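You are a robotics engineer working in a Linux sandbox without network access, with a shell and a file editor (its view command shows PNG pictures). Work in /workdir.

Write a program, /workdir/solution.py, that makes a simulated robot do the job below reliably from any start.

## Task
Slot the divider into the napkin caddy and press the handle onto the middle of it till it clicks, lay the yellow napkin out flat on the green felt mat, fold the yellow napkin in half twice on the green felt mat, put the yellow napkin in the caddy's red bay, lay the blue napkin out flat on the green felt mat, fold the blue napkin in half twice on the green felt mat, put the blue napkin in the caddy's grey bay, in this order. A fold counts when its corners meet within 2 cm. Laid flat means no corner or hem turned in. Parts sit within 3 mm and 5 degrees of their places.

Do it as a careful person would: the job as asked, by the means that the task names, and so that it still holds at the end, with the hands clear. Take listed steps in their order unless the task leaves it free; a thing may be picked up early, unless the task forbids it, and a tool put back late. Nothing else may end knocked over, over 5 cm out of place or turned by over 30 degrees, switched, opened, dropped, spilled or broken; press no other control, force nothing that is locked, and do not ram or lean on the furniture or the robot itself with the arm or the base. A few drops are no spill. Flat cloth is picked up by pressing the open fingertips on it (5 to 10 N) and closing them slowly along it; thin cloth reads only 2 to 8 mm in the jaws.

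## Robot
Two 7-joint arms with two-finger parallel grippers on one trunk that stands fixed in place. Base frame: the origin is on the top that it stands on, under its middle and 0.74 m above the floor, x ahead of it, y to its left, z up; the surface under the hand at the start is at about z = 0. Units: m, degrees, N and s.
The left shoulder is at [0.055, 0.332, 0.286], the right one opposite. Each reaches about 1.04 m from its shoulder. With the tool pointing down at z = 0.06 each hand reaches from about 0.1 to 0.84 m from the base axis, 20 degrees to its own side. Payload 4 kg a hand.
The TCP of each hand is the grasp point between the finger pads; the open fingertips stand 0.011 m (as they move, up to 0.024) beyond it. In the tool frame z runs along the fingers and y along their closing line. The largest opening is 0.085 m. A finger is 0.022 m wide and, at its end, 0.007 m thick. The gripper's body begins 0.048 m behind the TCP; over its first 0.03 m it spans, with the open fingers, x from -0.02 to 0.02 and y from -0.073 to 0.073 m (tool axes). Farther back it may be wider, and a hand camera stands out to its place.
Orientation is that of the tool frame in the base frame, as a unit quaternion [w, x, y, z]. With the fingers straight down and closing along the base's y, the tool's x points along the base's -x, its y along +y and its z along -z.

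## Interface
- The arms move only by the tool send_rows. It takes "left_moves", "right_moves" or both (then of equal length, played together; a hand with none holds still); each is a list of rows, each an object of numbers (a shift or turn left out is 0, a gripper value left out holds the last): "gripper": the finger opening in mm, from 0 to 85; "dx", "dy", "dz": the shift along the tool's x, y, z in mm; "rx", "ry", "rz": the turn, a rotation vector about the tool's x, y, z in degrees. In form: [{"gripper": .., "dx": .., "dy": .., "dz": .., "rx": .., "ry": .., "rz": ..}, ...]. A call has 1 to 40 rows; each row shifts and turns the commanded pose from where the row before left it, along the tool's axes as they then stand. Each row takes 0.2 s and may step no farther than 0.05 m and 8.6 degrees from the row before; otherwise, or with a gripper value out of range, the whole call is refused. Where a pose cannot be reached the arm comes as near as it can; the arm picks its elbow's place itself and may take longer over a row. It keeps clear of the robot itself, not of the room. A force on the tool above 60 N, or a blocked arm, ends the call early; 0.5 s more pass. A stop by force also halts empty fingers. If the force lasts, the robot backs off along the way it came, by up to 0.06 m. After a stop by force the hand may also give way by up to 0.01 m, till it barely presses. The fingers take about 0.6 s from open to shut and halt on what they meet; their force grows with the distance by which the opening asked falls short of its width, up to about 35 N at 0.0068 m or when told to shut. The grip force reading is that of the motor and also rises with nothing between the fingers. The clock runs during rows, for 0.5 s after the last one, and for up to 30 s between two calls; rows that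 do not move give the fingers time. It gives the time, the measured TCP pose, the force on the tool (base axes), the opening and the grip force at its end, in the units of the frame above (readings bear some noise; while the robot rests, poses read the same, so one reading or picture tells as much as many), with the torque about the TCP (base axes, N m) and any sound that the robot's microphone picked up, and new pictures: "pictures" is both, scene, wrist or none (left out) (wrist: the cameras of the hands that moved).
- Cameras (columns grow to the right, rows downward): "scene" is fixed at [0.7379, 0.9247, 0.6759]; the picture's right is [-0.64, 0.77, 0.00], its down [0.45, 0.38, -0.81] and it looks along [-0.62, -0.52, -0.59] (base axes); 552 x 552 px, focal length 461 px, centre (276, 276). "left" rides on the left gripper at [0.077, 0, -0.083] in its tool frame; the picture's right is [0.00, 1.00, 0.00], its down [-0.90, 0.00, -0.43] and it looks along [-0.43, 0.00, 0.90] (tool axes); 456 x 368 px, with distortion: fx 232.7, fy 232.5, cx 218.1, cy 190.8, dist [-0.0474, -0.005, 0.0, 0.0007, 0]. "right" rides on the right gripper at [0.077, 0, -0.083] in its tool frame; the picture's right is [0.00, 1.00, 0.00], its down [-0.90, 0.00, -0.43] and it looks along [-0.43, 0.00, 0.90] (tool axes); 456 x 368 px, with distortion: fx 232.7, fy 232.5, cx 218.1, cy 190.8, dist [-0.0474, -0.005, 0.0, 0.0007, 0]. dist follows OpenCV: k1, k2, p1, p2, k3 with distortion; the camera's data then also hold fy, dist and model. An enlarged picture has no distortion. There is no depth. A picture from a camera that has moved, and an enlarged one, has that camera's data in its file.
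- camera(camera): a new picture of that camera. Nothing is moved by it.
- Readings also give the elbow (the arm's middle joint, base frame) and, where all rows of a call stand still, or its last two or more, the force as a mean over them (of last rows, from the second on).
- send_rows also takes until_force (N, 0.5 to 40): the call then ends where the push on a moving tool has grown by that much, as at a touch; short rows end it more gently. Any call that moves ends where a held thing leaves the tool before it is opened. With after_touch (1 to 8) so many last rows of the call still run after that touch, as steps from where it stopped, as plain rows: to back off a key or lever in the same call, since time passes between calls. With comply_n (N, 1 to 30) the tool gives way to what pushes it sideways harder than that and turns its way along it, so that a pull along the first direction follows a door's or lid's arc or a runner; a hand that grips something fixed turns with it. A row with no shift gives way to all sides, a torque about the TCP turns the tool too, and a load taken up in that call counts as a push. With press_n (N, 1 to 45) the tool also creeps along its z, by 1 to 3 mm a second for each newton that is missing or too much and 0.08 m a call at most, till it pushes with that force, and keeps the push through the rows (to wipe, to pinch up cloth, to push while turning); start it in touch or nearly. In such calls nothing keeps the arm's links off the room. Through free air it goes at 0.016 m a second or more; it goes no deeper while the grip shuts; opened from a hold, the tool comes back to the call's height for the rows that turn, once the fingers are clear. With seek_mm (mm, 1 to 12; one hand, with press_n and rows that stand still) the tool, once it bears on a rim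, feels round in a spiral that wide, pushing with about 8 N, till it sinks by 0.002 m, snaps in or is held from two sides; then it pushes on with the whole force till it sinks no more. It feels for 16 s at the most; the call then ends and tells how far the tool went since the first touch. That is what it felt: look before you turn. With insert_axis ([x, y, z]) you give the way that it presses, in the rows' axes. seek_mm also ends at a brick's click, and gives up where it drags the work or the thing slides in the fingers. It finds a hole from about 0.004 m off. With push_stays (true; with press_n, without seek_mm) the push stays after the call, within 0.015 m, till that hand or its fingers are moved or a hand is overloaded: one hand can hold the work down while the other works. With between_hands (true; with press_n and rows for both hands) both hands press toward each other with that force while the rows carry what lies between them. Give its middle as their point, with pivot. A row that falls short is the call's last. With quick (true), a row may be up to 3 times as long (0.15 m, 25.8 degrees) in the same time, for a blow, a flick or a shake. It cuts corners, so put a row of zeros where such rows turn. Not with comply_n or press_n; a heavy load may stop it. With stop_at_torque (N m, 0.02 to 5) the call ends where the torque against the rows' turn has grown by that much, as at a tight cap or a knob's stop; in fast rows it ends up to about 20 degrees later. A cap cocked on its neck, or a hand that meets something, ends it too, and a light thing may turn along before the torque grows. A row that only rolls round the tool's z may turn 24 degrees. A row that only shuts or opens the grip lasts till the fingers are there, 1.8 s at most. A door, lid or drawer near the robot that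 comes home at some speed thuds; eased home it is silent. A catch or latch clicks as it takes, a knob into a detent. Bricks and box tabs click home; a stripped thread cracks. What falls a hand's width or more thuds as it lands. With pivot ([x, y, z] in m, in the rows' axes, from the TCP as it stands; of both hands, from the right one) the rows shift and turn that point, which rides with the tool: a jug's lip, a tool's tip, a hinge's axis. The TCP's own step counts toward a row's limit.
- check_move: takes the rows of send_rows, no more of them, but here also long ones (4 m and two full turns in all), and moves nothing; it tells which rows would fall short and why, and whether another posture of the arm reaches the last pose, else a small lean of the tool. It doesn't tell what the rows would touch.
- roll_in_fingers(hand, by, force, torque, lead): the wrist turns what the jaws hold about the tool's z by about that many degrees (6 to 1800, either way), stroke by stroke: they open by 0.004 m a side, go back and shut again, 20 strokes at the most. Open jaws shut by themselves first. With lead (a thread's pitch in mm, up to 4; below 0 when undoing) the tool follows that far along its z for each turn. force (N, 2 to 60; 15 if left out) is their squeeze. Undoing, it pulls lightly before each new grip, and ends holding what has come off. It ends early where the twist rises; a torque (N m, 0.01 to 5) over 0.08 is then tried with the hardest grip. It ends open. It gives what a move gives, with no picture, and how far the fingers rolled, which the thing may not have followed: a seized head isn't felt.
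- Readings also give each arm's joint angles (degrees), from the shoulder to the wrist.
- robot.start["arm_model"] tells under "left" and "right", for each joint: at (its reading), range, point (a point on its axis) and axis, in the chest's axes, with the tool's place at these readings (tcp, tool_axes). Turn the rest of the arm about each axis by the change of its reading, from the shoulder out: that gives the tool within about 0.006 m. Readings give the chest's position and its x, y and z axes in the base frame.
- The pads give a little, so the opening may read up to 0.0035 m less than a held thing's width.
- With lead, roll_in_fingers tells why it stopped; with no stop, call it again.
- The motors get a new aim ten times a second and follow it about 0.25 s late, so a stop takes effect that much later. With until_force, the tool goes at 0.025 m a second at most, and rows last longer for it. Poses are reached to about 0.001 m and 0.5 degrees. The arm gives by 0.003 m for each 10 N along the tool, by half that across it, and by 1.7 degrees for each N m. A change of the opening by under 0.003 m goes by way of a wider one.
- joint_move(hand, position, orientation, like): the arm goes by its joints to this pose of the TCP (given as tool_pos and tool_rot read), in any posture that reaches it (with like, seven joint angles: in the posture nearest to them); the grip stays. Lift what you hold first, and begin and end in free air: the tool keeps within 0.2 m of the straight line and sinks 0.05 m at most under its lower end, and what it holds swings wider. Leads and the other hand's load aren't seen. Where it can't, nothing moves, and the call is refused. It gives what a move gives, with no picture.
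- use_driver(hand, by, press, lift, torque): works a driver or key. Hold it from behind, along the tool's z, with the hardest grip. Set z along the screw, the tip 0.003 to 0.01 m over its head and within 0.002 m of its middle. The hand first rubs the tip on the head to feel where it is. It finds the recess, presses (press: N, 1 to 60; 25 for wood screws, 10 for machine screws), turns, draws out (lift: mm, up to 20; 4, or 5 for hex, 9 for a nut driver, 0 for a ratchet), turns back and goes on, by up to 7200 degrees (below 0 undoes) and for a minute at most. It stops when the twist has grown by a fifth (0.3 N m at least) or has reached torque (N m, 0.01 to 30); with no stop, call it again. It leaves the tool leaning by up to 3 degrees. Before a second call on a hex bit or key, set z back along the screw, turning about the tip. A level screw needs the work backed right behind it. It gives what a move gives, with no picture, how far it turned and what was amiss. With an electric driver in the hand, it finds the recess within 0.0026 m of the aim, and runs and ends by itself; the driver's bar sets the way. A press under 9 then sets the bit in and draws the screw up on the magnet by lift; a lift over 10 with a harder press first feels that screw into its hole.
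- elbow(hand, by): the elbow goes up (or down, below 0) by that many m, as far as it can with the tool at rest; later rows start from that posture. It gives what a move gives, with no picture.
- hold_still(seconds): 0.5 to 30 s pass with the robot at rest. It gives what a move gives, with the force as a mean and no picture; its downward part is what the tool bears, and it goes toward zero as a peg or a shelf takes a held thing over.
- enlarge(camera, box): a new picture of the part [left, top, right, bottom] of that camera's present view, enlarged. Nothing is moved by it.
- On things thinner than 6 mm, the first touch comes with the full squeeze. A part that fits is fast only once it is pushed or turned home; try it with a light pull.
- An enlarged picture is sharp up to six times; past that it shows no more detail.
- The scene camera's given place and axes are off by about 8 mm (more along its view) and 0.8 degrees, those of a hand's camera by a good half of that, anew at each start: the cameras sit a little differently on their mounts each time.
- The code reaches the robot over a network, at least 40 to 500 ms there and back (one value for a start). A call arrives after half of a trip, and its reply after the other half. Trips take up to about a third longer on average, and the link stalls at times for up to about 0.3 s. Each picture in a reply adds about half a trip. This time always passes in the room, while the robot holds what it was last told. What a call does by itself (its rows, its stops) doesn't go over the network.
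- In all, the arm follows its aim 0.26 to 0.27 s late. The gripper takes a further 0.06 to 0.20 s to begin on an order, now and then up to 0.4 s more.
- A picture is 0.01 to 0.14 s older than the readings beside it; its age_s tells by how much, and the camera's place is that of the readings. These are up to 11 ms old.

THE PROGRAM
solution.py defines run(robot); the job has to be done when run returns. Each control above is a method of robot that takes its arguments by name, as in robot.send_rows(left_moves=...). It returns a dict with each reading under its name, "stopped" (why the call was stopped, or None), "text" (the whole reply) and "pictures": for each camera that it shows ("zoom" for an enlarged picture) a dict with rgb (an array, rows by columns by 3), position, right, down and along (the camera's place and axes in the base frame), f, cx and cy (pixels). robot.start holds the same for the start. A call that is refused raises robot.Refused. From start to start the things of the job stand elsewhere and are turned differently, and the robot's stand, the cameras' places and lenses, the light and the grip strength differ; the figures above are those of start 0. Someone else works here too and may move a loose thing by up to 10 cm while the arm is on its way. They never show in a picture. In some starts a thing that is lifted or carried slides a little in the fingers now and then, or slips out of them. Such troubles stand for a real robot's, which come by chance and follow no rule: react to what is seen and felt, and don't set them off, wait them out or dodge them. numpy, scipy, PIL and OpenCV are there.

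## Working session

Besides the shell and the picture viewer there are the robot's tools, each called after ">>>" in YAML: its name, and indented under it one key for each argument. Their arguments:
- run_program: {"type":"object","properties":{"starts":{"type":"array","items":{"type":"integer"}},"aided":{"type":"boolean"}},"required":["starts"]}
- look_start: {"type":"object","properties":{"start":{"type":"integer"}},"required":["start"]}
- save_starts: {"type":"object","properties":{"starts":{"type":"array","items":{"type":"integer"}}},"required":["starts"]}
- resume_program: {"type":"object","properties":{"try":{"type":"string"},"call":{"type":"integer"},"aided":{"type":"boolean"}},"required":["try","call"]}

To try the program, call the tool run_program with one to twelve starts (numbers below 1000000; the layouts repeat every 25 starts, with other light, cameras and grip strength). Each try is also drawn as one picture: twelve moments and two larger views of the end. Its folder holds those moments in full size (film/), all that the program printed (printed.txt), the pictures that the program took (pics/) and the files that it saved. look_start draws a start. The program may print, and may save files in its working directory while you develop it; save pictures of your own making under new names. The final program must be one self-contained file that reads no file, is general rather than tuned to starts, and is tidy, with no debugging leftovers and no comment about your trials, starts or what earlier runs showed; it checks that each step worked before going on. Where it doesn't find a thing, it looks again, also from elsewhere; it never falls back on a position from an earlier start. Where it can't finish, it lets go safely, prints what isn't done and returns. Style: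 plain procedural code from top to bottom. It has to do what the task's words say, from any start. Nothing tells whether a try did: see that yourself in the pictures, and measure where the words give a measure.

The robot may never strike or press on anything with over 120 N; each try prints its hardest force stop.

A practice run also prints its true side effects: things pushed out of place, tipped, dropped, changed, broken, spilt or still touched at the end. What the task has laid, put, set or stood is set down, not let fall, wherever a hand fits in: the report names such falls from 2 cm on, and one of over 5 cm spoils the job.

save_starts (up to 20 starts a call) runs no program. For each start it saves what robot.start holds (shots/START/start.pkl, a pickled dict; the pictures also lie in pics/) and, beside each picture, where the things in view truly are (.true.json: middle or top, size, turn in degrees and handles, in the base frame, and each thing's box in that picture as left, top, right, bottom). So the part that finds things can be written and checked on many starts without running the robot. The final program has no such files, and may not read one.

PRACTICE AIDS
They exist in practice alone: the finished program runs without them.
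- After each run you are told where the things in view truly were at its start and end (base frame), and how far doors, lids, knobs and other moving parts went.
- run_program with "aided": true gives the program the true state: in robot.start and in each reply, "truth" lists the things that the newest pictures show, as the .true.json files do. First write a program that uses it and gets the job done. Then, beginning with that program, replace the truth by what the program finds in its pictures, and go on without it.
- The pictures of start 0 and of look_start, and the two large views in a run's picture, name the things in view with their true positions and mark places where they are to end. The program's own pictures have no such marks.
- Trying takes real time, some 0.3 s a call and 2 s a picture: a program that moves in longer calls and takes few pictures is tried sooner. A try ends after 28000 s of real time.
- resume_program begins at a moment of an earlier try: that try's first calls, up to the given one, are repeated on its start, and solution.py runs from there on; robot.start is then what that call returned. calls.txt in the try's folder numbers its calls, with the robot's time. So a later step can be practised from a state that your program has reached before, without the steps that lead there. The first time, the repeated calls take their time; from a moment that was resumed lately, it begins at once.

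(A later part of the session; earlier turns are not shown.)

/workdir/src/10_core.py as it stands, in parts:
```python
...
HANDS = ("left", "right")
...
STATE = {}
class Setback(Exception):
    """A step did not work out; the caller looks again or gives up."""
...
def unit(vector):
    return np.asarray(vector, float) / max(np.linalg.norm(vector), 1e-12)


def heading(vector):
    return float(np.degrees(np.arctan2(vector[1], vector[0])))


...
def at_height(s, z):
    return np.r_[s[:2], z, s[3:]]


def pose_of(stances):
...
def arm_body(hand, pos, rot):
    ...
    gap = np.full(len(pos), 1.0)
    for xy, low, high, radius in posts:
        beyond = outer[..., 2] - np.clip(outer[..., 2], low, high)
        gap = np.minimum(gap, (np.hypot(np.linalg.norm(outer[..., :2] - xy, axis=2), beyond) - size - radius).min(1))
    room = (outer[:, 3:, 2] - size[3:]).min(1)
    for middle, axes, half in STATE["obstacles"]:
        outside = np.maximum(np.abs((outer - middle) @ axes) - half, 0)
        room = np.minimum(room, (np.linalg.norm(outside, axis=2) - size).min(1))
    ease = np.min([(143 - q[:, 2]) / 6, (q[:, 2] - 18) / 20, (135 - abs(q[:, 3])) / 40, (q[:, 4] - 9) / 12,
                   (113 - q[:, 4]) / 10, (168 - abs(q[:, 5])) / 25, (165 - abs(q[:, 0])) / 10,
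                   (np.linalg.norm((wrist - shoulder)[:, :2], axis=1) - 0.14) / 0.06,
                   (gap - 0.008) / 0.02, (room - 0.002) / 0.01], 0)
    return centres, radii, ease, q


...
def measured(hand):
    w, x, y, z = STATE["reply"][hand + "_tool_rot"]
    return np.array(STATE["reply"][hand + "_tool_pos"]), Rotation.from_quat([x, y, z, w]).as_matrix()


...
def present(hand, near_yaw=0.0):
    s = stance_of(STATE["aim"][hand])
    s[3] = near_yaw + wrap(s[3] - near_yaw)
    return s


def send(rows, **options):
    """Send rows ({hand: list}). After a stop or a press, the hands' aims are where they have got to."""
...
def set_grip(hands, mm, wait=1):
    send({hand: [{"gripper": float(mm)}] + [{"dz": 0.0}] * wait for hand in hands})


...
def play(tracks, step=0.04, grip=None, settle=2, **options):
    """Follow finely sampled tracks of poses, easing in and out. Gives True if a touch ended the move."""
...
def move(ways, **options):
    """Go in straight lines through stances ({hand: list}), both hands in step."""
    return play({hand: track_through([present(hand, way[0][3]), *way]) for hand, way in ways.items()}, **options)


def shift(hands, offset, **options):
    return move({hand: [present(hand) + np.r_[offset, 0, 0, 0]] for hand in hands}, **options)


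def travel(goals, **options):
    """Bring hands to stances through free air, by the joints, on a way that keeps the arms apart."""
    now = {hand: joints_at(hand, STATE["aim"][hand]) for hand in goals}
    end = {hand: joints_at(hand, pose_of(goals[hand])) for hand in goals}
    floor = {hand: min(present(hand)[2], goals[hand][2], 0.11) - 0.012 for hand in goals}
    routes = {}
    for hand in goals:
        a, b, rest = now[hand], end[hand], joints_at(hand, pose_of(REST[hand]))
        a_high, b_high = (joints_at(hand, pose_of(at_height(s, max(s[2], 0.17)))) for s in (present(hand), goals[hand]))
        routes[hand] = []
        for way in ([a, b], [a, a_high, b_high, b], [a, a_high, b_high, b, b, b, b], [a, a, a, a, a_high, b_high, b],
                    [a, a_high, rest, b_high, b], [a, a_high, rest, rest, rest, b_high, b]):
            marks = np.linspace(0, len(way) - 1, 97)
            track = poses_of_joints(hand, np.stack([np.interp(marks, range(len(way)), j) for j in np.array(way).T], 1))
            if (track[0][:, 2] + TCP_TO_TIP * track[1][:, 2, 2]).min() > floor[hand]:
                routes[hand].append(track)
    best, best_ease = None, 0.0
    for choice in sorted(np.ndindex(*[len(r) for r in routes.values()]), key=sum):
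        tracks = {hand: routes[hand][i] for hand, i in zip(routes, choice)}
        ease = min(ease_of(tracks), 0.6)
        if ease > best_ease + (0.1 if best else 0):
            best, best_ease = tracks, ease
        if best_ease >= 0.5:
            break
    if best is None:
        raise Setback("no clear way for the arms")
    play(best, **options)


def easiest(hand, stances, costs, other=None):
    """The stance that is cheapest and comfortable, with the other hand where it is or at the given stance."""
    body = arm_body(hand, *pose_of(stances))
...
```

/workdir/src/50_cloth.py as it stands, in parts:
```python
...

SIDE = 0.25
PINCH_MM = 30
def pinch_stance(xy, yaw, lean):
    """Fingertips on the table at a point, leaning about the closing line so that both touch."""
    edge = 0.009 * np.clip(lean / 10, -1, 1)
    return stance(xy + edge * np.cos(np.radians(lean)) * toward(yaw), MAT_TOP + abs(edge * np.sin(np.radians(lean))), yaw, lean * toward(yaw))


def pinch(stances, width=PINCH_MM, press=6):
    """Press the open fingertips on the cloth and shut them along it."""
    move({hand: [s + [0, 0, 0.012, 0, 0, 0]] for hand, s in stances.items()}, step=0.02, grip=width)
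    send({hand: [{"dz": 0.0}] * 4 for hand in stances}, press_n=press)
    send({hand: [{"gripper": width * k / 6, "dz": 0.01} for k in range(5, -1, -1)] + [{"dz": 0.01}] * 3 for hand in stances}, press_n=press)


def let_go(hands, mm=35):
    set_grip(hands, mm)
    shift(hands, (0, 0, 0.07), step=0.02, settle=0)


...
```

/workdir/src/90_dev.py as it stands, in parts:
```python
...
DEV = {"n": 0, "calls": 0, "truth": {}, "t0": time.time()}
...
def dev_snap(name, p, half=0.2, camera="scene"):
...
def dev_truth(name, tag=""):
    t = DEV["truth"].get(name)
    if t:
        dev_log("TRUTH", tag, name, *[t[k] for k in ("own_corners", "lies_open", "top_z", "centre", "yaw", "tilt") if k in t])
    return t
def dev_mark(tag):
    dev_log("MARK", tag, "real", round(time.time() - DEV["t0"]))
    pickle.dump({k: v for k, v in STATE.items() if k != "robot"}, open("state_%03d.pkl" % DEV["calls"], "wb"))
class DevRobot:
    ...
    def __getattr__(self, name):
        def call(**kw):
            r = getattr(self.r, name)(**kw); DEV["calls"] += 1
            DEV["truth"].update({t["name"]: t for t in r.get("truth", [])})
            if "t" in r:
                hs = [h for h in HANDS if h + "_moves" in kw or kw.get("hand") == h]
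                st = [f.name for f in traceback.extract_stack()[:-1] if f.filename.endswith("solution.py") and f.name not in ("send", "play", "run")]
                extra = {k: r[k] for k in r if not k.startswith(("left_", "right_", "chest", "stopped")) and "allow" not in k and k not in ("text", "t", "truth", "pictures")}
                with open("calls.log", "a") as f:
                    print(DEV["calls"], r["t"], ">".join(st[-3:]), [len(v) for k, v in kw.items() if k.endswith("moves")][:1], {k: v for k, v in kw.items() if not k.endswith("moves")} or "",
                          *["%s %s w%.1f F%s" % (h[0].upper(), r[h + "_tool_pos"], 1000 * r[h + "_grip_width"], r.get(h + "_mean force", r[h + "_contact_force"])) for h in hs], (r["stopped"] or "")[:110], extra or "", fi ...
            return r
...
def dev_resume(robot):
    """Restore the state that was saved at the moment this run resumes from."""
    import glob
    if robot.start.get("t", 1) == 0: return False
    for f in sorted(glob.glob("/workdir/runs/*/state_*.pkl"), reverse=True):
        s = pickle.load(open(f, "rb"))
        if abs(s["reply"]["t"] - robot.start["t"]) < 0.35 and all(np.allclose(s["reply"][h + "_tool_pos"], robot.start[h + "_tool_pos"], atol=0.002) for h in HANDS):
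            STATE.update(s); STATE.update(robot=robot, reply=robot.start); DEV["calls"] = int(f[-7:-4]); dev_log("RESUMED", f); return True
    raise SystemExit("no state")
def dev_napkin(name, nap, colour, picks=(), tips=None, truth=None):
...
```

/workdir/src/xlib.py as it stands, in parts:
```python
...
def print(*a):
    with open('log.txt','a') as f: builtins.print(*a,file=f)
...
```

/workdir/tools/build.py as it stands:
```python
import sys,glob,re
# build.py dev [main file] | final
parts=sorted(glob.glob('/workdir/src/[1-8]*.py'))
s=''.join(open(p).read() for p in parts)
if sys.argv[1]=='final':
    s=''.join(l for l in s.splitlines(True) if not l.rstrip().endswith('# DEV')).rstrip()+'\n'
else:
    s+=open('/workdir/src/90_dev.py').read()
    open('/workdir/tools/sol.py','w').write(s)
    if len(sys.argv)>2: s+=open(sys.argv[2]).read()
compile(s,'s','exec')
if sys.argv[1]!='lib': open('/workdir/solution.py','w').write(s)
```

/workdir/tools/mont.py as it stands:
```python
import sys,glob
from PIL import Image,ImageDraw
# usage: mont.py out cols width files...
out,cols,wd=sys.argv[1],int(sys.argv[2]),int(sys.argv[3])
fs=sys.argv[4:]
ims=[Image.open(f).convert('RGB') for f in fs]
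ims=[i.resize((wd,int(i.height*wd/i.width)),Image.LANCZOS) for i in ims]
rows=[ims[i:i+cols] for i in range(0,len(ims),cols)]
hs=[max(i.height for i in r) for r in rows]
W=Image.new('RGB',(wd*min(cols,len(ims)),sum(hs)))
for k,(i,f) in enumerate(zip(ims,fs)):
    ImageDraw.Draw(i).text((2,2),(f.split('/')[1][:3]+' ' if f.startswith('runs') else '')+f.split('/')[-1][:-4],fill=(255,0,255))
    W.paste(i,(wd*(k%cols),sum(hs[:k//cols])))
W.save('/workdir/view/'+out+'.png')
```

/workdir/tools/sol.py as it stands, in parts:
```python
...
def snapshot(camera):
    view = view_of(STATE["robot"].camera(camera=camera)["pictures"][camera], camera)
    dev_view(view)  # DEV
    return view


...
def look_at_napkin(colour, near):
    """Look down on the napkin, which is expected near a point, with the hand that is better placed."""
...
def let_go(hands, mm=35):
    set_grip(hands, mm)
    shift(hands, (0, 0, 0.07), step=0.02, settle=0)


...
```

View /workdir/view/a.png

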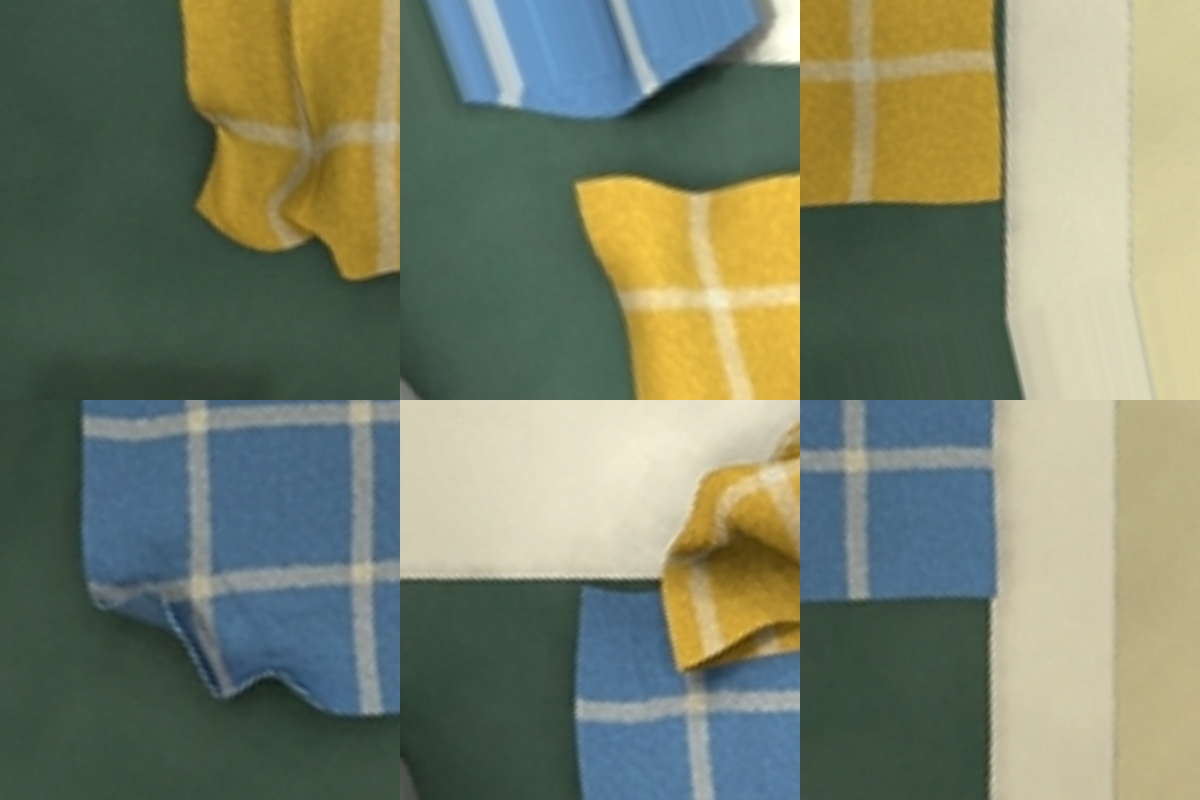

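```bash
cd /workdir && python3 - <<'E'
import re
p='src/10_core.py';s=open(p).read()
s=s.replace("""    ease = np.min([(143 - q[:, 2]) / 6, (q[:, 2] - 18) / 20, (135 - abs(q[:, 3])) / 40, (q[:, 4] - 9) / 12,""",
"""    ease = np.min([(q[:, 1] - 2) / 5, (143 - q[:, 2]) / 6, (q[:, 2] - 18) / 20, (135 - abs(q[:, 3])) / 40, (q[:, 4] - 9) / 12,""")
s=s.replace("""        raise Setback("no clear way for the arms")
    play(best, **options)
""","""        raise Setback("no clear way for the arms")
    play(best, **options)
    for hand in goals:
        if abs(STATE["reply"][hand + "_joint angles"][2]) > 25:
            STATE["reply"] = STATE["robot"].elbow(hand=hand, by=0.15)
""")
open(p,'w').write(s)
p='src/50_cloth.py';s=open(p).read()
a=s.index('def pinch(stances');b=s.index('def let_go')
s=s[:a]+'''def drawn_back(s, by):
    """A stance shifted back along the fingers."""
    return np.r_[s[:3] - by * pose_of(s)[1][:, 2], s[3:]]


def touch_down(stances, width, press):
    """Set the fingertips on the cloth and press."""
    move({hand: [drawn_back(s, 0.025), drawn_back(s, 0.004)] for hand, s in stances.items()}, step=0.02, grip=width, settle=1)
    for _ in range(5):
        send({hand: [{"dz": 0.0}] * 3 for hand in stances}, press_n=press)
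        if all(STATE["reply"][hand + "_contact_force"][2] > 0.65 * press for hand in stances):
            return
    raise Setback("the fingertips felt no table")


def pinch(stances, width=PINCH_MM, press=6):
    """Press the open fingertips on the cloth and shut them along it."""
    touch_down(stances, width, press)
    send({hand: [{"gripper": width / 2}, {"gripper": 0.0}, {"dz": 0.0}] for hand in stances}, press_n=press)


'''+s[b:]
s=s.replace("SIDE = 0.25","SIDE = 0.27")
open(p,'w').write(s)
p='src/90_dev.py';s=open(p).read()
s=s.replace('''"%s %s w%.1f F%s" % (h[0].upper(), r[h + "_tool_pos"], 1000 * r[h + "_grip_width"], r.get(h + "_mean force", r[h + "_contact_force"]))''',
'''"%s %s w%.1f F%s j%d/%d" % (h[0].upper(), ",".join("%.1f" % (1000 * x) for x in r[h + "_tool_pos"]), ",".join("%.1f" % x for x in r[h + "_contact_force"]) and 1000 * r[h + "_grip_width"], ",".join("%.1f" % x for x in r[h + "_contact_force"]), r[h + "_joint angles"][1], r[h + "_joint angles"][2])''')
open(p,'w').write(s)
E
cat > exp/e3.py <<'E'
def run(robot):
    robot=DevRobot(robot);dev_resume(robot);N='yellow napkin'
    def shot(tag,ks,half=0.06):
        for k in ks: dev_snap(tag+str(k),C[k]+[0,0,0.02],half)
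        dev_truth(N,tag)
    snapshot('scene');C=np.array(dev_truth(N)['own_corners'])
    v=unit(C[0,:2]-C[3,:2]);u=np.array([v[1],-v[0]]);yaw=heading(u)
    S={'left':pinch_stance(C[0,:2]-0.02*u-0.015*v,yaw+90,0),'right':pinch_stance(C[3,:2]-0.008*u+0.015*v,yaw+90,0)}
    travel({h:at_height(S[h],0.08) for h in HANDS},grip=28)
    touch_down(S,28,6);shot('touch',(0,3))
    send({h:[{'gripper':0.0},{'dz':0.0}] for h in HANDS},press_n=6);shot('shut',(0,3))
    shift(HANDS,(-0.01,0,0.05));shot('up',(0,3))
    touch_down(S,0,3);send({h:[{'gripper':30.0},{'dz':0.0}] for h in HANDS},press_n=3)
    shift(HANDS,(0,0,0.07));shot('open',(0,3))
    robot.hold_still(seconds=8);shot('wait',(0,3,1,2))
    S={'left':pinch_stance(C[1,:2]+0.03*u-0.015*v,0,-25),'right':pinch_stance(C[2,:2]+0.025*u+0.02*v,90,0)}
    travel({h:at_height(S[h],0.08) for h in HANDS},grip=0)
    touch_down(S,0,4);send({h:[{'gripper':30.0},{'dz':0.0}] for h in HANDS},press_n=4)
    shift(HANDS,(0,0,0.09));shot('iron',(1,2));dev_mark('end')
E
python3 tools/build.py dev exp/e3.py
```

```text
(no output)
```

>>> resume_program:
  try: "012_start7"
  call: 79
  aided: true

```text
start 7: the program crashed; ended at 261 s after 0 calls; force stops 0; side effects: none; picture: runs/013_start7/film.png
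truly, at the start (base frame, m): napkin caddy middle [0.258, 0.663, 0.02], turned 94.0 degrees; caddy divider middle [0.173, 0.658, 0.044], turned 94.0 degrees; caddy handle middle [0.348, 0.669, 0.017], turned 104.0 degrees; yellow napkin middle [0.366, 0.165, 0.017], its own corners [[0.359, 0.057, 0.001], [0.417, 0.141, 0.001], [0.299, 0.26, 0.006], [0.309, 0.14, 0.001]], 32% lying open; green felt mat top [0.25, 0.375, 0.003], turned 90.0 degrees; caddy's red bay top [0.349, 0.669, 0.006], turned 94.0 degrees; blue napkin middle [0.119, 0.102, 0.016], its own corners [[0.093, 0.046, 0.001], [0.04, 0.152, 0.012], [0.089, 0.209, 0.004], [0.217, 0.113, 0.001]], 36% lying open; caddy's grey bay top [0.168, 0.658, 0.006], turned 94.0 degrees; teal sock middle [0.27, -0.11, 0.004], its own corners (two of the hem, then the upper outer ends) [[0.413, -0.142, 0.005], [0.276, -0.044, 0.005], [0.119, -0.122, 0.006], [0.147, -0.172, 0.007]], the middle of its top edge [0.299, -0.114, 0.001], 100% lying open; teal sock middle [0.27, -0.215, 0.004], its own corners (two of the hem, then the upper outer ends) [[0.413, -0.247, 0.005], [0.276, -0.149, 0.005], [0.119, -0.227, 0.006], [0.147, -0.277, 0.007]], the middle of its top edge [0.299, -0.219, 0.001], 100% lying open
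truly, at the end (base frame, m): napkin caddy middle [0.258, 0.663, 0.02], turned 94.0 degrees; caddy divider middle [0.173, 0.658, 0.044], turned 94.0 degrees; caddy handle middle [0.348, 0.669, 0.017], turned 104.0 degrees; yellow napkin middle [0.294, 0.364, 0.006], its own corners [[0.433, 0.494, 0.004], [0.188, 0.479, 0.01], [0.149, 0.241, 0.021], [0.407, 0.225, 0.004]], 90% lying open; green felt mat top [0.25, 0.375, 0.003], turned 90.0 degrees; caddy's red bay top [0.349, 0.669, 0.006], turned 94.0 degrees; blue napkin middle [0.119, 0.102, 0.016], its own corners [[0.093, 0.046, 0.001], [0.04, 0.152, 0.012], [0.089, 0.208, 0.004], [0.217, 0.113, 0.001]], 36% lying open; caddy's grey bay top [0.168, 0.658, 0.006], turned 94.0 degrees; teal sock middle [0.27, -0.11, 0.004], its own corners (two of the hem, then the upper outer ends) [[0.413, -0.142, 0.005], [0.276, -0.044, 0.005], [0.119, -0.122, 0.006], [0.147, -0.172, 0.007]], the middle of its top edge [0.299, -0.114, 0.001], 100% lying open; teal sock middle [0.27, -0.215, 0.004], its own corners (two of the hem, then the upper outer ends) [[0.413, -0.247, 0.005], [0.276, -0.149, 0.005], [0.119, -0.227, 0.006], [0.147, -0.277, 0.007]], the middle of its top edge [0.299, -0.219, 0.001], 100% lying open
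no state
```

```bash
cd /workdir && sed -n '76,80p' runs/012_start7/calls.txt; tail -n 3 runs/013_start7/calls.txt; python3 - <<'E'
import pickle
s=pickle.load(open('runs/012_start7/state_079.pkl','rb'));print(s['reply']['t'])
p='src/90_dev.py';s=open(p).read()
s=s.replace('''abs(s["reply"]["t"] - robot.start["t"]) < 0.35 and all(np.allclose(s["reply"][h + "_tool_pos"], robot.start[h + "_tool_pos"], atol=0.002) for h in HANDS)''',
'''-0.3 < robot.start["t"] - s["reply"]["t"] < 6 and all(np.allclose(s["reply"][h + "_joint angles"], robot.start[h + "_joint angles"], atol=0.8) for h in HANDS)''')
s=s.replace('''raise SystemExit("no state")''','''raise SystemExit("no state %s" % {k: v for k, v in robot.start.items() if k == "t" or "joint" in k})''')
open(p,'w').write(s)
E
python3 tools/build.py dev exp/e3.py
```

```text
76 255.6 s send_rows
77 259.6 s send_rows
78 259.9 s camera
79 260.6 s enlarge
80 267.7 s send_rows
77 259.6 s send_rows
78 259.9 s camera
79 260.6 s enlarge
259.6
```

>>> resume_program:
  try: "012_start7"
  call: 79
  aided: true

```text
start 7: the program crashed; ended at 298 s after 23 calls; force stops 0; side effects: none; picture: runs/014_start7/film.png
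truly, at the start (base frame, m): napkin caddy middle [0.258, 0.663, 0.02], turned 94.0 degrees; caddy divider middle [0.173, 0.658, 0.044], turned 94.0 degrees; caddy handle middle [0.348, 0.669, 0.017], turned 104.0 degrees; yellow napkin middle [0.366, 0.165, 0.017], its own corners [[0.359, 0.057, 0.001], [0.417, 0.141, 0.001], [0.299, 0.26, 0.006], [0.309, 0.14, 0.001]], 32% lying open; green felt mat top [0.25, 0.375, 0.003], turned 90.0 degrees; caddy's red bay top [0.349, 0.669, 0.006], turned 94.0 degrees; blue napkin middle [0.119, 0.102, 0.016], its own corners [[0.093, 0.046, 0.001], [0.04, 0.152, 0.012], [0.089, 0.209, 0.004], [0.217, 0.113, 0.001]], 36% lying open; caddy's grey bay top [0.168, 0.658, 0.006], turned 94.0 degrees; teal sock middle [0.27, -0.11, 0.004], its own corners (two of the hem, then the upper outer ends) [[0.413, -0.142, 0.005], [0.276, -0.044, 0.005], [0.119, -0.122, 0.006], [0.147, -0.172, 0.007]], the middle of its top edge [0.299, -0.114, 0.001], 100% lying open; teal sock middle [0.27, -0.215, 0.004], its own corners (two of the hem, then the upper outer ends) [[0.413, -0.247, 0.005], [0.276, -0.149, 0.005], [0.119, -0.227, 0.006], [0.147, -0.277, 0.007]], the middle of its top edge [0.299, -0.219, 0.001], 100% lying open
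truly, at the end (base frame, m): napkin caddy middle [0.258, 0.663, 0.02], turned 94.0 degrees; caddy divider middle [0.173, 0.658, 0.044], turned 94.0 degrees; caddy handle middle [0.348, 0.669, 0.017], turned 104.0 degrees; yellow napkin middle [0.303, 0.359, 0.006], its own corners [[0.436, 0.487, 0.005], [0.187, 0.479, 0.007], [0.164, 0.226, 0.01], [0.406, 0.23, 0.004]], 90% lying open; green felt mat top [0.25, 0.375, 0.003], turned 90.0 degrees; caddy's red bay top [0.349, 0.669, 0.006], turned 94.0 degrees; blue napkin middle [0.119, 0.102, 0.016], its own corners [[0.093, 0.046, 0.001], [0.04, 0.152, 0.012], [0.089, 0.208, 0.004], [0.217, 0.113, 0.001]], 36% lying open; caddy's grey bay top [0.168, 0.658, 0.006], turned 94.0 degrees; teal sock middle [0.27, -0.11, 0.004], its own corners (two of the hem, then the upper outer ends) [[0.413, -0.142, 0.005], [0.276, -0.044, 0.005], [0.119, -0.122, 0.006], [0.147, -0.172, 0.007]], the middle of its top edge [0.299, -0.114, 0.001], 100% lying open
Traceback (most recent call last):
  File "solution.py", line 828, in run
    travel({h:at_height(S[h],0.08) for h in HANDS},grip=0)
    ~~~~~~^^^^^^^^^^^^^^^^^^^^^^^^^^^^^^^^^^^^^^^^^^^^^^^^
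  File "solution.py", line 275, in travel
    raise Setback("no clear way for the arms")
<run_path>.Setback: no clear way for the arms
```

```bash
cd /workdir; cut -c1-220 runs/014_start7/calls.log; cut -c1-200 runs/014_start7/log.txt; rm -f view/a.png; python3 tools/mont.py a 6 280 runs/014_start7/d/*.png
```

```text
81 265.4 travel [14]  L 409.7,482.4,105.4 w28.2 F-0.5,0.3,0.2 j29/-24 R 401.9,241.8,104.0 w28.3 F-0.2,-0.8,0.1 j60/23  
82 267.7 touch_down>move [7]  L 412.2,482.5,32.0 w28.2 F0.0,-0.3,-0.7 j38/-17 R 400.9,242.1,30.0 w28.3 F0.2,0.7,-0.5 j65/23  
83 269.2 touch_down [3] {'press_n': 6} L 413.2,482.5,27.9 w28.2 F-1.7,-1.0,6.0 j38/-17 R 401.2,242.0,27.7 w28.8 F-1.4,-0.5,5.8 j65/23  
86 272.6  [2] {'press_n': 6} L 413.1,481.6,29.6 w7.9 F0.5,-3.1,5.1 j38/-17 R 401.7,243.1,28.5 w1.6 F1.1,1.6,6.3 j65/23  
89 276.1 shift>move [7]  L 402.4,480.3,77.4 w2.0 F-0.9,-2.0,-0.3 j31/-20 R 391.6,243.5,73.2 w1.6 F0.0,0.9,-0.3 j61/23  
92 279.4 touch_down>move [6]  L 412.3,481.5,37.7 w2.0 F-3.6,-1.4,17.6 j37/-16 R 400.5,239.9,29.3 w1.6 F-0.2,0.2,2.0 j64/22  
93 281.0 touch_down [3] {'press_n': 3} L 412.0,481.6,38.9 w2.0 F-1.6,-1.2,4.2 j36/-16 R 400.6,240.2,28.9 w1.6 F-0.4,-0.3,3.7 j64/22  
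94 282.7  [2] {'press_n': 3} L 412.1,481.6,36.4 w29.9 F0.0,0.0,0.4 j37/-16 R 400.8,240.2,28.0 w29.4 F-0.8,0.3,2.4 j65/22  
95 285.0 shift>move [7]  L 410.6,480.9,108.5 w29.9 F-0.3,-0.1,0.6 j28/-21 R 400.3,239.0,98.0 w29.4 F0.1,-0.1,1.1 j60/22  
98 295.1  [] {'seconds': 8}  
[79 261s] RESUMED /workdir/runs/012_start7/state_079.pkl
[80 261s] TRUTH  yellow napkin [[0.433, 0.494, 0.004], [0.188, 0.479, 0.01], [0.149, 0.241, 0.021], [0.407, 0.225, 0.004]] 0.9 0.021 [0.294, 0.364, 0.006]
[85 269s] TRUTH touch yellow napkin [[0.433, 0.495, 0.003], [0.188, 0.479, 0.01], [0.149, 0.241, 0.021], [0.409, 0.225, 0.004]] 0.9 0.021 [0.294, 0.364, 0.006]
[88 273s] TRUTH shut yellow napkin [[0.42, 0.497, 0.003], [0.187, 0.48, 0.007], [0.163, 0.226, 0.01], [0.401, 0.23, 0.003]] 0.89 0.019 [0.302, 0.36, 0.006]
[91 276s] TRUTH up yellow napkin [[0.404, 0.49, 0.048], [0.187, 0.479, 0.007], [0.163, 0.226, 0.01], [0.39, 0.229, 0.048]] 0.84 0.063 [0.3, 0.36, 0.015]
[97 285s] TRUTH open yellow napkin [[0.436, 0.487, 0.005], [0.187, 0.479, 0.007], [0.164, 0.226, 0.01], [0.406, 0.23, 0.004]] 0.9 0.021 [0.303, 0.359, 0.006]
[102 285s] TRUTH wait yellow napkin [[0.436, 0.487, 0.005], [0.187, 0.479, 0.007], [0.164, 0.226, 0.01], [0.406, 0.23, 0.004]] 0.9 0.021 [0.303, 0.359, 0.006]
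```

View /workdir/view/a.png

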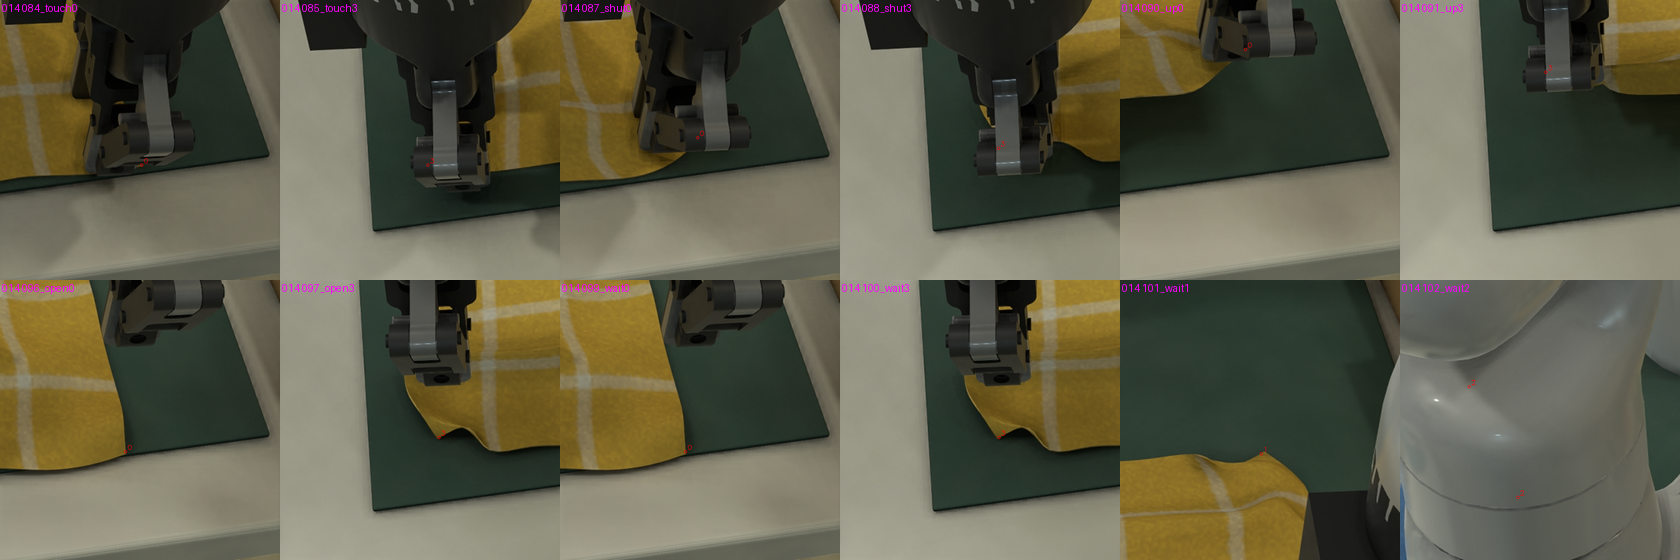

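```bash
cd /workdir && cat >> src/90_dev.py <<'E'
def dev_tips(tag, hands=HANDS, half=0.05):
    for h in hands:
        p, r = measured(h); dev_snap(tag + h[0], p + 0.024 * r[:, 2] + 0.015 * r[:, 0], half, h)
E
cat > exp/e4.py <<'E'
def run(robot):
    robot=DevRobot(robot);dev_resume(robot);N='yellow napkin'
    snapshot('scene');C=np.array(dev_truth(N)['own_corners'])
    v=unit(C[0,:2]-C[3,:2]);u=np.array([v[1],-v[0]]);yaw=heading(u)
    S={'left':pinch_stance(C[0,:2]-0.02*u-0.015*v,yaw+90,0),'right':pinch_stance(C[3,:2]-0.012*u+0.022*v,yaw,0)}
    travel({h:at_height(S[h],0.08) for h in HANDS},grip=28)
    touch_down(S,28,6);dev_tips('touch')
    send({h:[{'gripper':0.0},{'dz':0.0}] for h in HANDS},press_n=6);dev_tips('shut')
    def at(h,a,lean=0):
        R=0.11
        s=S[h]+np.r_[-R*(1-np.cos(np.radians(a)))*u,0.085*np.sin(np.radians(a))+0.016*a/180,0,0,0]
        if h=='left': s[4:]=np.array([-20,-12])*a/180
        return s
    move({h:[at(h,a) for a in (20,40)] for h in HANDS},step=0.015);dev_tips('up')
    move({h:[at(h,a) for a in (60,80,100,120)] for h in HANDS},step=0.015);dev_tips('mid')
    move({h:[at(h,a) for a in (140,160,180)] for h in HANDS},step=0.015);dev_tips('end');dev_truth(N,'end')
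    set_grip(HANDS,40);dev_tips('open')
    shift(HANDS,(0,0,0.06),step=0.015);dev_tips('clear');dev_truth(N,'clear')
    nap=look_at_napkin('yellow',(0.25,0.36));dev_napkin('top',nap,'yellow');dev_truth(N,'top');dev_snap('side',[0.23,0.36,0.02],0.15)
    dev_mark('folded')
E
python3 tools/build.py dev exp/e4.py
```

```text
(no output)
```

>>> resume_program:
  try: "012_start7"
  call: 79
  aided: true

```text
start 7: the program ran to its end; ended at 306 s after 29 calls; force stops 0; side effects: none; picture: runs/015_start7/film.png
truly, at the start (base frame, m): napkin caddy middle [0.258, 0.663, 0.02], turned 94.0 degrees; caddy divider middle [0.173, 0.658, 0.044], turned 94.0 degrees; caddy handle middle [0.348, 0.669, 0.017], turned 104.0 degrees; yellow napkin middle [0.366, 0.165, 0.017], its own corners [[0.359, 0.057, 0.001], [0.417, 0.141, 0.001], [0.299, 0.26, 0.006], [0.309, 0.14, 0.001]], 32% lying open; green felt mat top [0.25, 0.375, 0.003], turned 90.0 degrees; caddy's red bay top [0.349, 0.669, 0.006], turned 94.0 degrees; blue napkin middle [0.119, 0.102, 0.016], its own corners [[0.093, 0.046, 0.001], [0.04, 0.152, 0.012], [0.089, 0.209, 0.004], [0.217, 0.113, 0.001]], 36% lying open; caddy's grey bay top [0.168, 0.658, 0.006], turned 94.0 degrees; teal sock middle [0.27, -0.11, 0.004], its own corners (two of the hem, then the upper outer ends) [[0.413, -0.142, 0.005], [0.276, -0.044, 0.005], [0.119, -0.122, 0.006], [0.147, -0.172, 0.007]], the middle of its top edge [0.299, -0.114, 0.001], 100% lying open; teal sock middle [0.27, -0.215, 0.004], its own corners (two of the hem, then the upper outer ends) [[0.413, -0.247, 0.005], [0.276, -0.149, 0.005], [0.119, -0.227, 0.006], [0.147, -0.277, 0.007]], the middle of its top edge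 [0.299, -0.219, 0.001], 100% lying open
truly, at the end (base frame, m): napkin caddy middle [0.258, 0.663, 0.02], turned 94.0 degrees; caddy divider middle [0.173, 0.658, 0.044], turned 94.0 degrees; caddy handle middle [0.348, 0.669, 0.017], turned 104.0 degrees; yellow napkin middle [0.252, 0.387, 0.01], its own corners [[0.195, 0.522, 0.009], [0.188, 0.481, 0.007], [0.154, 0.235, 0.01], [0.395, 0.347, 0.004]], 57% lying open; green felt mat top [0.25, 0.375, 0.003], turned 90.0 degrees; caddy's red bay top [0.349, 0.669, 0.006], turned 94.0 degrees; blue napkin middle [0.119, 0.102, 0.016], its own corners [[0.093, 0.046, 0.001], [0.04, 0.152, 0.012], [0.089, 0.208, 0.004], [0.217, 0.113, 0.001]], 36% lying open; caddy's grey bay top [0.168, 0.658, 0.006], turned 94.0 degrees; teal sock middle [0.27, -0.11, 0.004], its own corners (two of the hem, then the upper outer ends) [[0.413, -0.142, 0.005], [0.276, -0.044, 0.005], [0.119, -0.122, 0.006], [0.147, -0.172, 0.007]], the middle of its top edge [0.299, -0.114, 0.001], 100% lying open; teal sock middle [0.27, -0.215, 0.004], its own corners (two of the hem, then the upper outer ends) [[0.413, -0.247, 0.005], [0.276, -0.149, 0.005], [0.119, -0.227, 0.006], [0.147, -0.277, 0.007]], the middle of its top edge [0.299, -0.219, 0.001], 100% lying open
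```

```bash
cd /workdir; R=$(ls -d runs/* | tail -n 1); cut -c1-200 $R/calls.log; cut -c1-200 $R/log.txt; rm -f view/a.png; python3 tools/mont.py a 4 400 $R/d/*l.png $R/d/*top.png $R/d/*r.png $R/d/*side.png
```

```text
81 265.3 travel [14]  L 409.5,482.4,105.3 w28.2 F-0.5,0.3,0.2 j29/-24 R 398.5,249.1,104.1 w28.3 F-0.2,-0.8,0.1 j64/43  
82 267.7 travel [] {'hand': 'right', 'by': 0.15} R 398.8,249.0,104.5 w28.3 F0.8,-1.1,0.6 j60/8  {'right hand out of reach, approached as far as the arm can': 'row 1'}
83 270.0 touch_down>move [7]  L 412.9,482.0,31.8 w28.2 F1.1,-0.1,-0.8 j37/-16 R 397.2,248.9,30.4 w28.3 F1.1,-0.7,-0.1 j65/8  
84 271.5 touch_down [3] {'press_n': 6} L 412.9,482.6,27.8 w28.2 F0.3,-1.0,5.2 j38/-16 R 397.8,249.9,27.9 w29.0 F-1.3,-2.3,6.9 j65/8  
87 278.8  [2] {'press_n': 6} L 412.7,482.0,28.9 w8.3 F-1.5,-0.2,7.2 j38/-16 R 398.7,249.8,28.4 w0.2 F-0.4,-2.0,6.9 j64/8  
90 282.7 move [9]  L 387.8,484.8,86.2 w2.1 F-0.5,-0.2,0.6 j32/-22 R 372.0,249.9,82.1 w0.0 F-0.7,0.4,-0.1 j59/8  
93 287.8 move [15]  L 252.3,500.7,108.1 w2.1 F0.1,0.0,0.0 j26/-22 R 233.0,263.9,110.3 w0.0 F-0.5,-0.3,-0.7 j51/8  
96 292.1 move [11]  L 200.9,507.4,40.7 w1.5 F-0.5,0.5,0.2 j38/-17 R 176.5,266.2,43.2 w0.0 F-0.8,-0.6,0.2 j55/7  
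99 295.1 set_grip [2]  L 201.0,507.4,40.7 w40.5 F-0.8,0.2,-1.0 j38/-17 R 176.5,266.2,43.2 w40.1 F-0.4,0.1,0.4 j55/7  
102 299.0 shift>move [9]  L 199.9,507.2,99.8 w40.5 F-0.1,0.1,0.3 j29/-21 R 178.4,266.6,102.6 w40.1 F0.2,-1.0,0.2 j50/8  
105 304.2 look_at_napkin>travel [15]  L 342.1,318.5,353.9 w85.5 F-0.2,0.0,0.5 j9/-22 R 318.4,-19.8,243.9 w85.0 F-0.5,-0.3,0.1 j16/-6  
[79 261s] RESUMED /workdir/runs/012_start7/state_079.pkl
[80 261s] TRUTH  yellow napkin [[0.433, 0.494, 0.004], [0.188, 0.479, 0.01], [0.149, 0.241, 0.021], [0.407, 0.225, 0.004]] 0.9 0.021 [0.294, 0.364, 0.006]
[98 292s] TRUTH end yellow napkin [[0.194, 0.518, 0.014], [0.188, 0.481, 0.007], [0.154, 0.235, 0.01], [0.395, 0.347, 0.004]] 0.56 0.036 [0.251, 0.387, 0.01]
[104 299s] TRUTH clear yellow napkin [[0.195, 0.522, 0.009], [0.188, 0.481, 0.007], [0.154, 0.235, 0.01], [0.395, 0.347, 0.004]] 0.57 0.035 [0.252, 0.387, 0.01]
[107 304s] TRUTH top yellow napkin [[0.195, 0.522, 0.009], [0.188, 0.481, 0.007], [0.154, 0.235, 0.01], [0.395, 0.347, 0.004]] 0.57 0.035 [0.252, 0.387, 0.01]
[108 304s] MARK folded real 117
```

View /workdir/view/a.png

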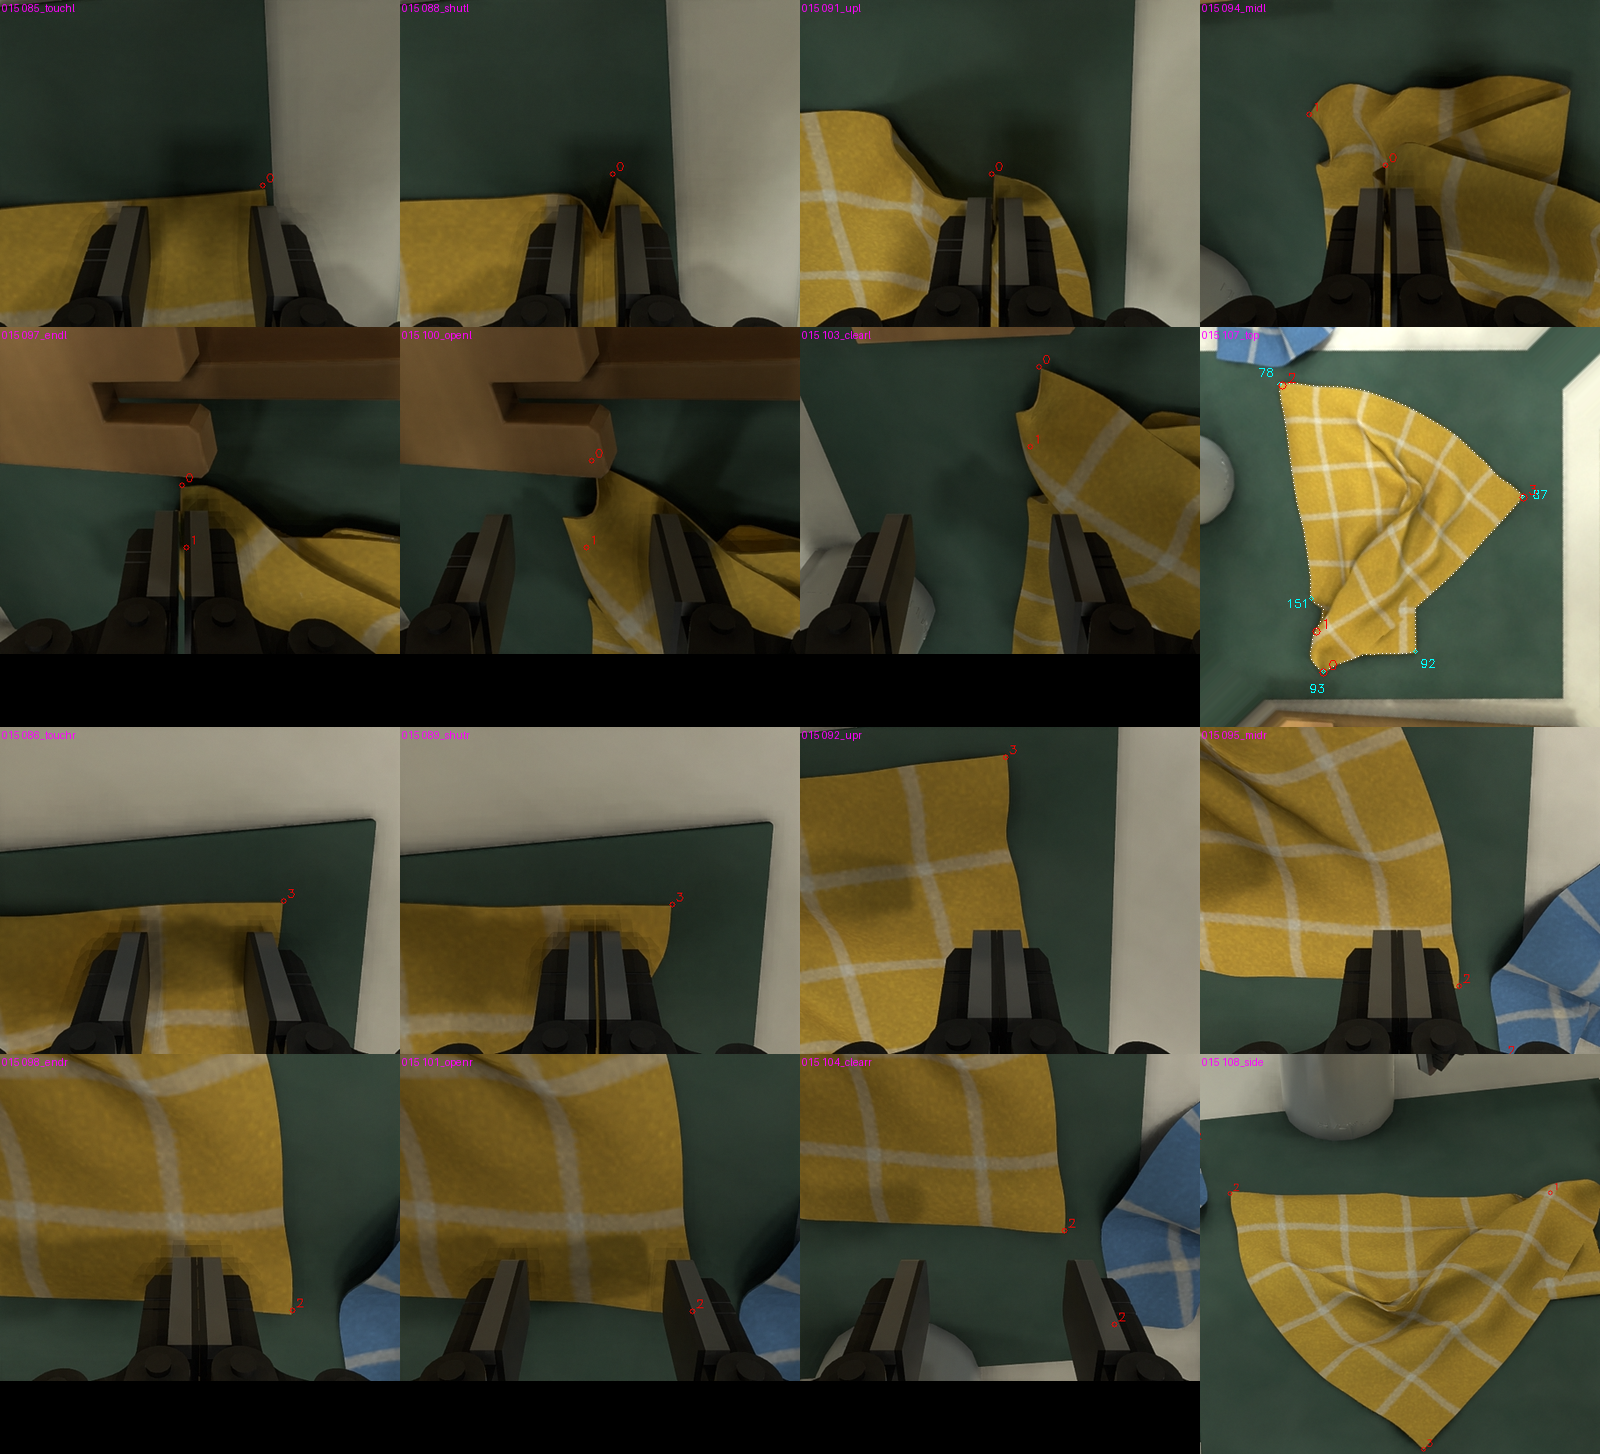

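```bash
cd /workdir && cat > exp/e5.py <<'E'
def run(robot):
    robot=DevRobot(robot);dev_resume(robot);N='yellow napkin'
    def top(tag):
        nap=look_at_napkin('yellow',(0.28,0.36));dev_napkin('top',nap,'yellow');dev_snap('side',[0.28,0.36,0.02],0.17)
        return np.array(dev_truth(N,tag)['own_corners'])[:,:2]
    snapshot('scene');C=np.array(dev_truth(N)['own_corners'])[:,:2]
    s=pinch_stance(C[1]+[0.012,-0.004],45,-22)
    travel({'left':at_height(s,0.08)},grip=0);touch_down({'left':s},0,3)
    move({'left':[present('left')+[-0.025,0.02,0,0,0,0]]},step=0.006,press_n=3,settle=0);shift(['left'],(0,0,0.07))
    C=top('ironed')
    a,b=(C[0]+C[1])/2,(C[2]+C[3])/2;v=unit(a-b);yaw=heading(v)
    S={'left':pinch_stance(a-0.02*v,yaw,-8),'right':pinch_stance(b+0.02*v,yaw,8)}
    travel({h:at_height(S[h],0.08) for h in HANDS},grip=50)
    pinch(S,50);dev_tips('shut')
    move({h:[at_height(S[h],0.16)] for h in HANDS},step=0.02);dev_snap('hang',[0.28,0.36,0.08],0.17);dev_truth(N,'hang')
    move({h:[S[h]+[0.06,0,0.15,0,0,0],S[h]+[-0.055,0,0.02,0,0,0],S[h]+[-0.075,0,0.012,0,0,0]] for h in HANDS},step=0.015);dev_snap('laid',[0.28,0.36,0.03],0.17)
    let_go(HANDS,40)
    C=top('fold1');dev_mark('fold1')
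    c=np.array(DEV['truth'][N]['centre'][:2]);yaw=heading(C[0]+C[1]-C[2]-C[3])-90
    s=pinch_stance(c,yaw,-16);S={'left':s}
    travel({'left':at_height(s,0.08)},grip=60);pinch(S,60,8);dev_tips('shut',['left'],0.08)
    move({'left':[at_height(s,0.17)]},step=0.02);dev_snap('hang',[0.28,0.36,0.08],0.17);dev_truth(N,'hang')
    move({'left':[s+[0,0.06,0.15,0,0,0],s+[0,-0.055,0.025,0,0,0],s+[0,-0.075,0.015,0,0,0]]},step=0.015);dev_snap('laid',[0.28,0.36,0.03],0.17)
    let_go(['left'],45);top('fold2');dev_mark('fold2')
E
python3 tools/build.py dev exp/e5.py
```

```text
(no output)
```

>>> resume_program:
  try: "012_start7"
  call: 79
  aided: true

```text
start 7: the program ran to its end; ended at 366 s after 45 calls; force stops 0; side effects: none; picture: runs/016_start7/film.png
truly, at the start (base frame, m): napkin caddy middle [0.258, 0.663, 0.02], turned 94.0 degrees; caddy divider middle [0.173, 0.658, 0.044], turned 94.0 degrees; caddy handle middle [0.348, 0.669, 0.017], turned 104.0 degrees; yellow napkin middle [0.366, 0.165, 0.017], its own corners [[0.359, 0.057, 0.001], [0.417, 0.141, 0.001], [0.299, 0.26, 0.006], [0.309, 0.14, 0.001]], 32% lying open; green felt mat top [0.25, 0.375, 0.003], turned 90.0 degrees; caddy's red bay top [0.349, 0.669, 0.006], turned 94.0 degrees; blue napkin middle [0.119, 0.102, 0.016], its own corners [[0.093, 0.046, 0.001], [0.04, 0.152, 0.012], [0.089, 0.209, 0.004], [0.217, 0.113, 0.001]], 36% lying open; caddy's grey bay top [0.168, 0.658, 0.006], turned 94.0 degrees; teal sock middle [0.27, -0.11, 0.004], its own corners (two of the hem, then the upper outer ends) [[0.413, -0.142, 0.005], [0.276, -0.044, 0.005], [0.119, -0.122, 0.006], [0.147, -0.172, 0.007]], the middle of its top edge [0.299, -0.114, 0.001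], 100% lying open; teal sock middle [0.27, -0.215, 0.004], its own corners (two of the hem, then the upper outer ends) [[0.413, -0.247, 0.005], [0.276, -0.149, 0.005], [0.119, -0.227, 0.006], [0.147, -0.277, 0.007]], the middle of its top edge [0.299, -0.219, 0.001], 100% lying open
truly, at the end (base frame, m): napkin caddy middle [0.258, 0.663, 0.02], turned 94.0 degrees; caddy divider middle [0.173, 0.658, 0.044], turned 94.0 degrees; caddy handle middle [0.348, 0.669, 0.017], turned 104.0 degrees; yellow napkin middle [0.226, 0.34, 0.018], its own corners [[0.27, 0.437, 0.004], [0.234, 0.385, 0.015], [0.223, 0.372, 0.004], [0.271, 0.388, 0.008]], 24% lying open; green felt mat top [0.25, 0.375, 0.003], turned 90.0 degrees; caddy's red bay top [0.349, 0.669, 0.006], turned 94.0 degrees; blue napkin middle [0.119, 0.102, 0.016], its own corners [[0.093, 0.046, 0.001], [0.04, 0.152, 0.012], [0.089, 0.208, 0.004], [0.217, 0.113, 0.001]], 36% lying open; teal sock middle [0.27, -0.11, 0.004], its own corners (two of the hem, then the upper outer ends) [[0.413, -0.142, 0.005], [0.276, -0.044, 0.005], [0.119, -0.122, 0.006], [0.147, -0.172, 0.007]], the middle of its top edge [0.299, -0.114, 0.001], 100% lying open; teal sock middle [0.27, -0.215, 0.004], its own corners (two of the hem, then the upper outer ends) [[0.413, -0.247, 0.005], [0.276, -0.149, 0.005], [0.119, -0.227, 0.006], [0.147, -0.277, 0.007]], the middle of its top edge [0.299, -0.219, 0.001], 100% lying open
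```

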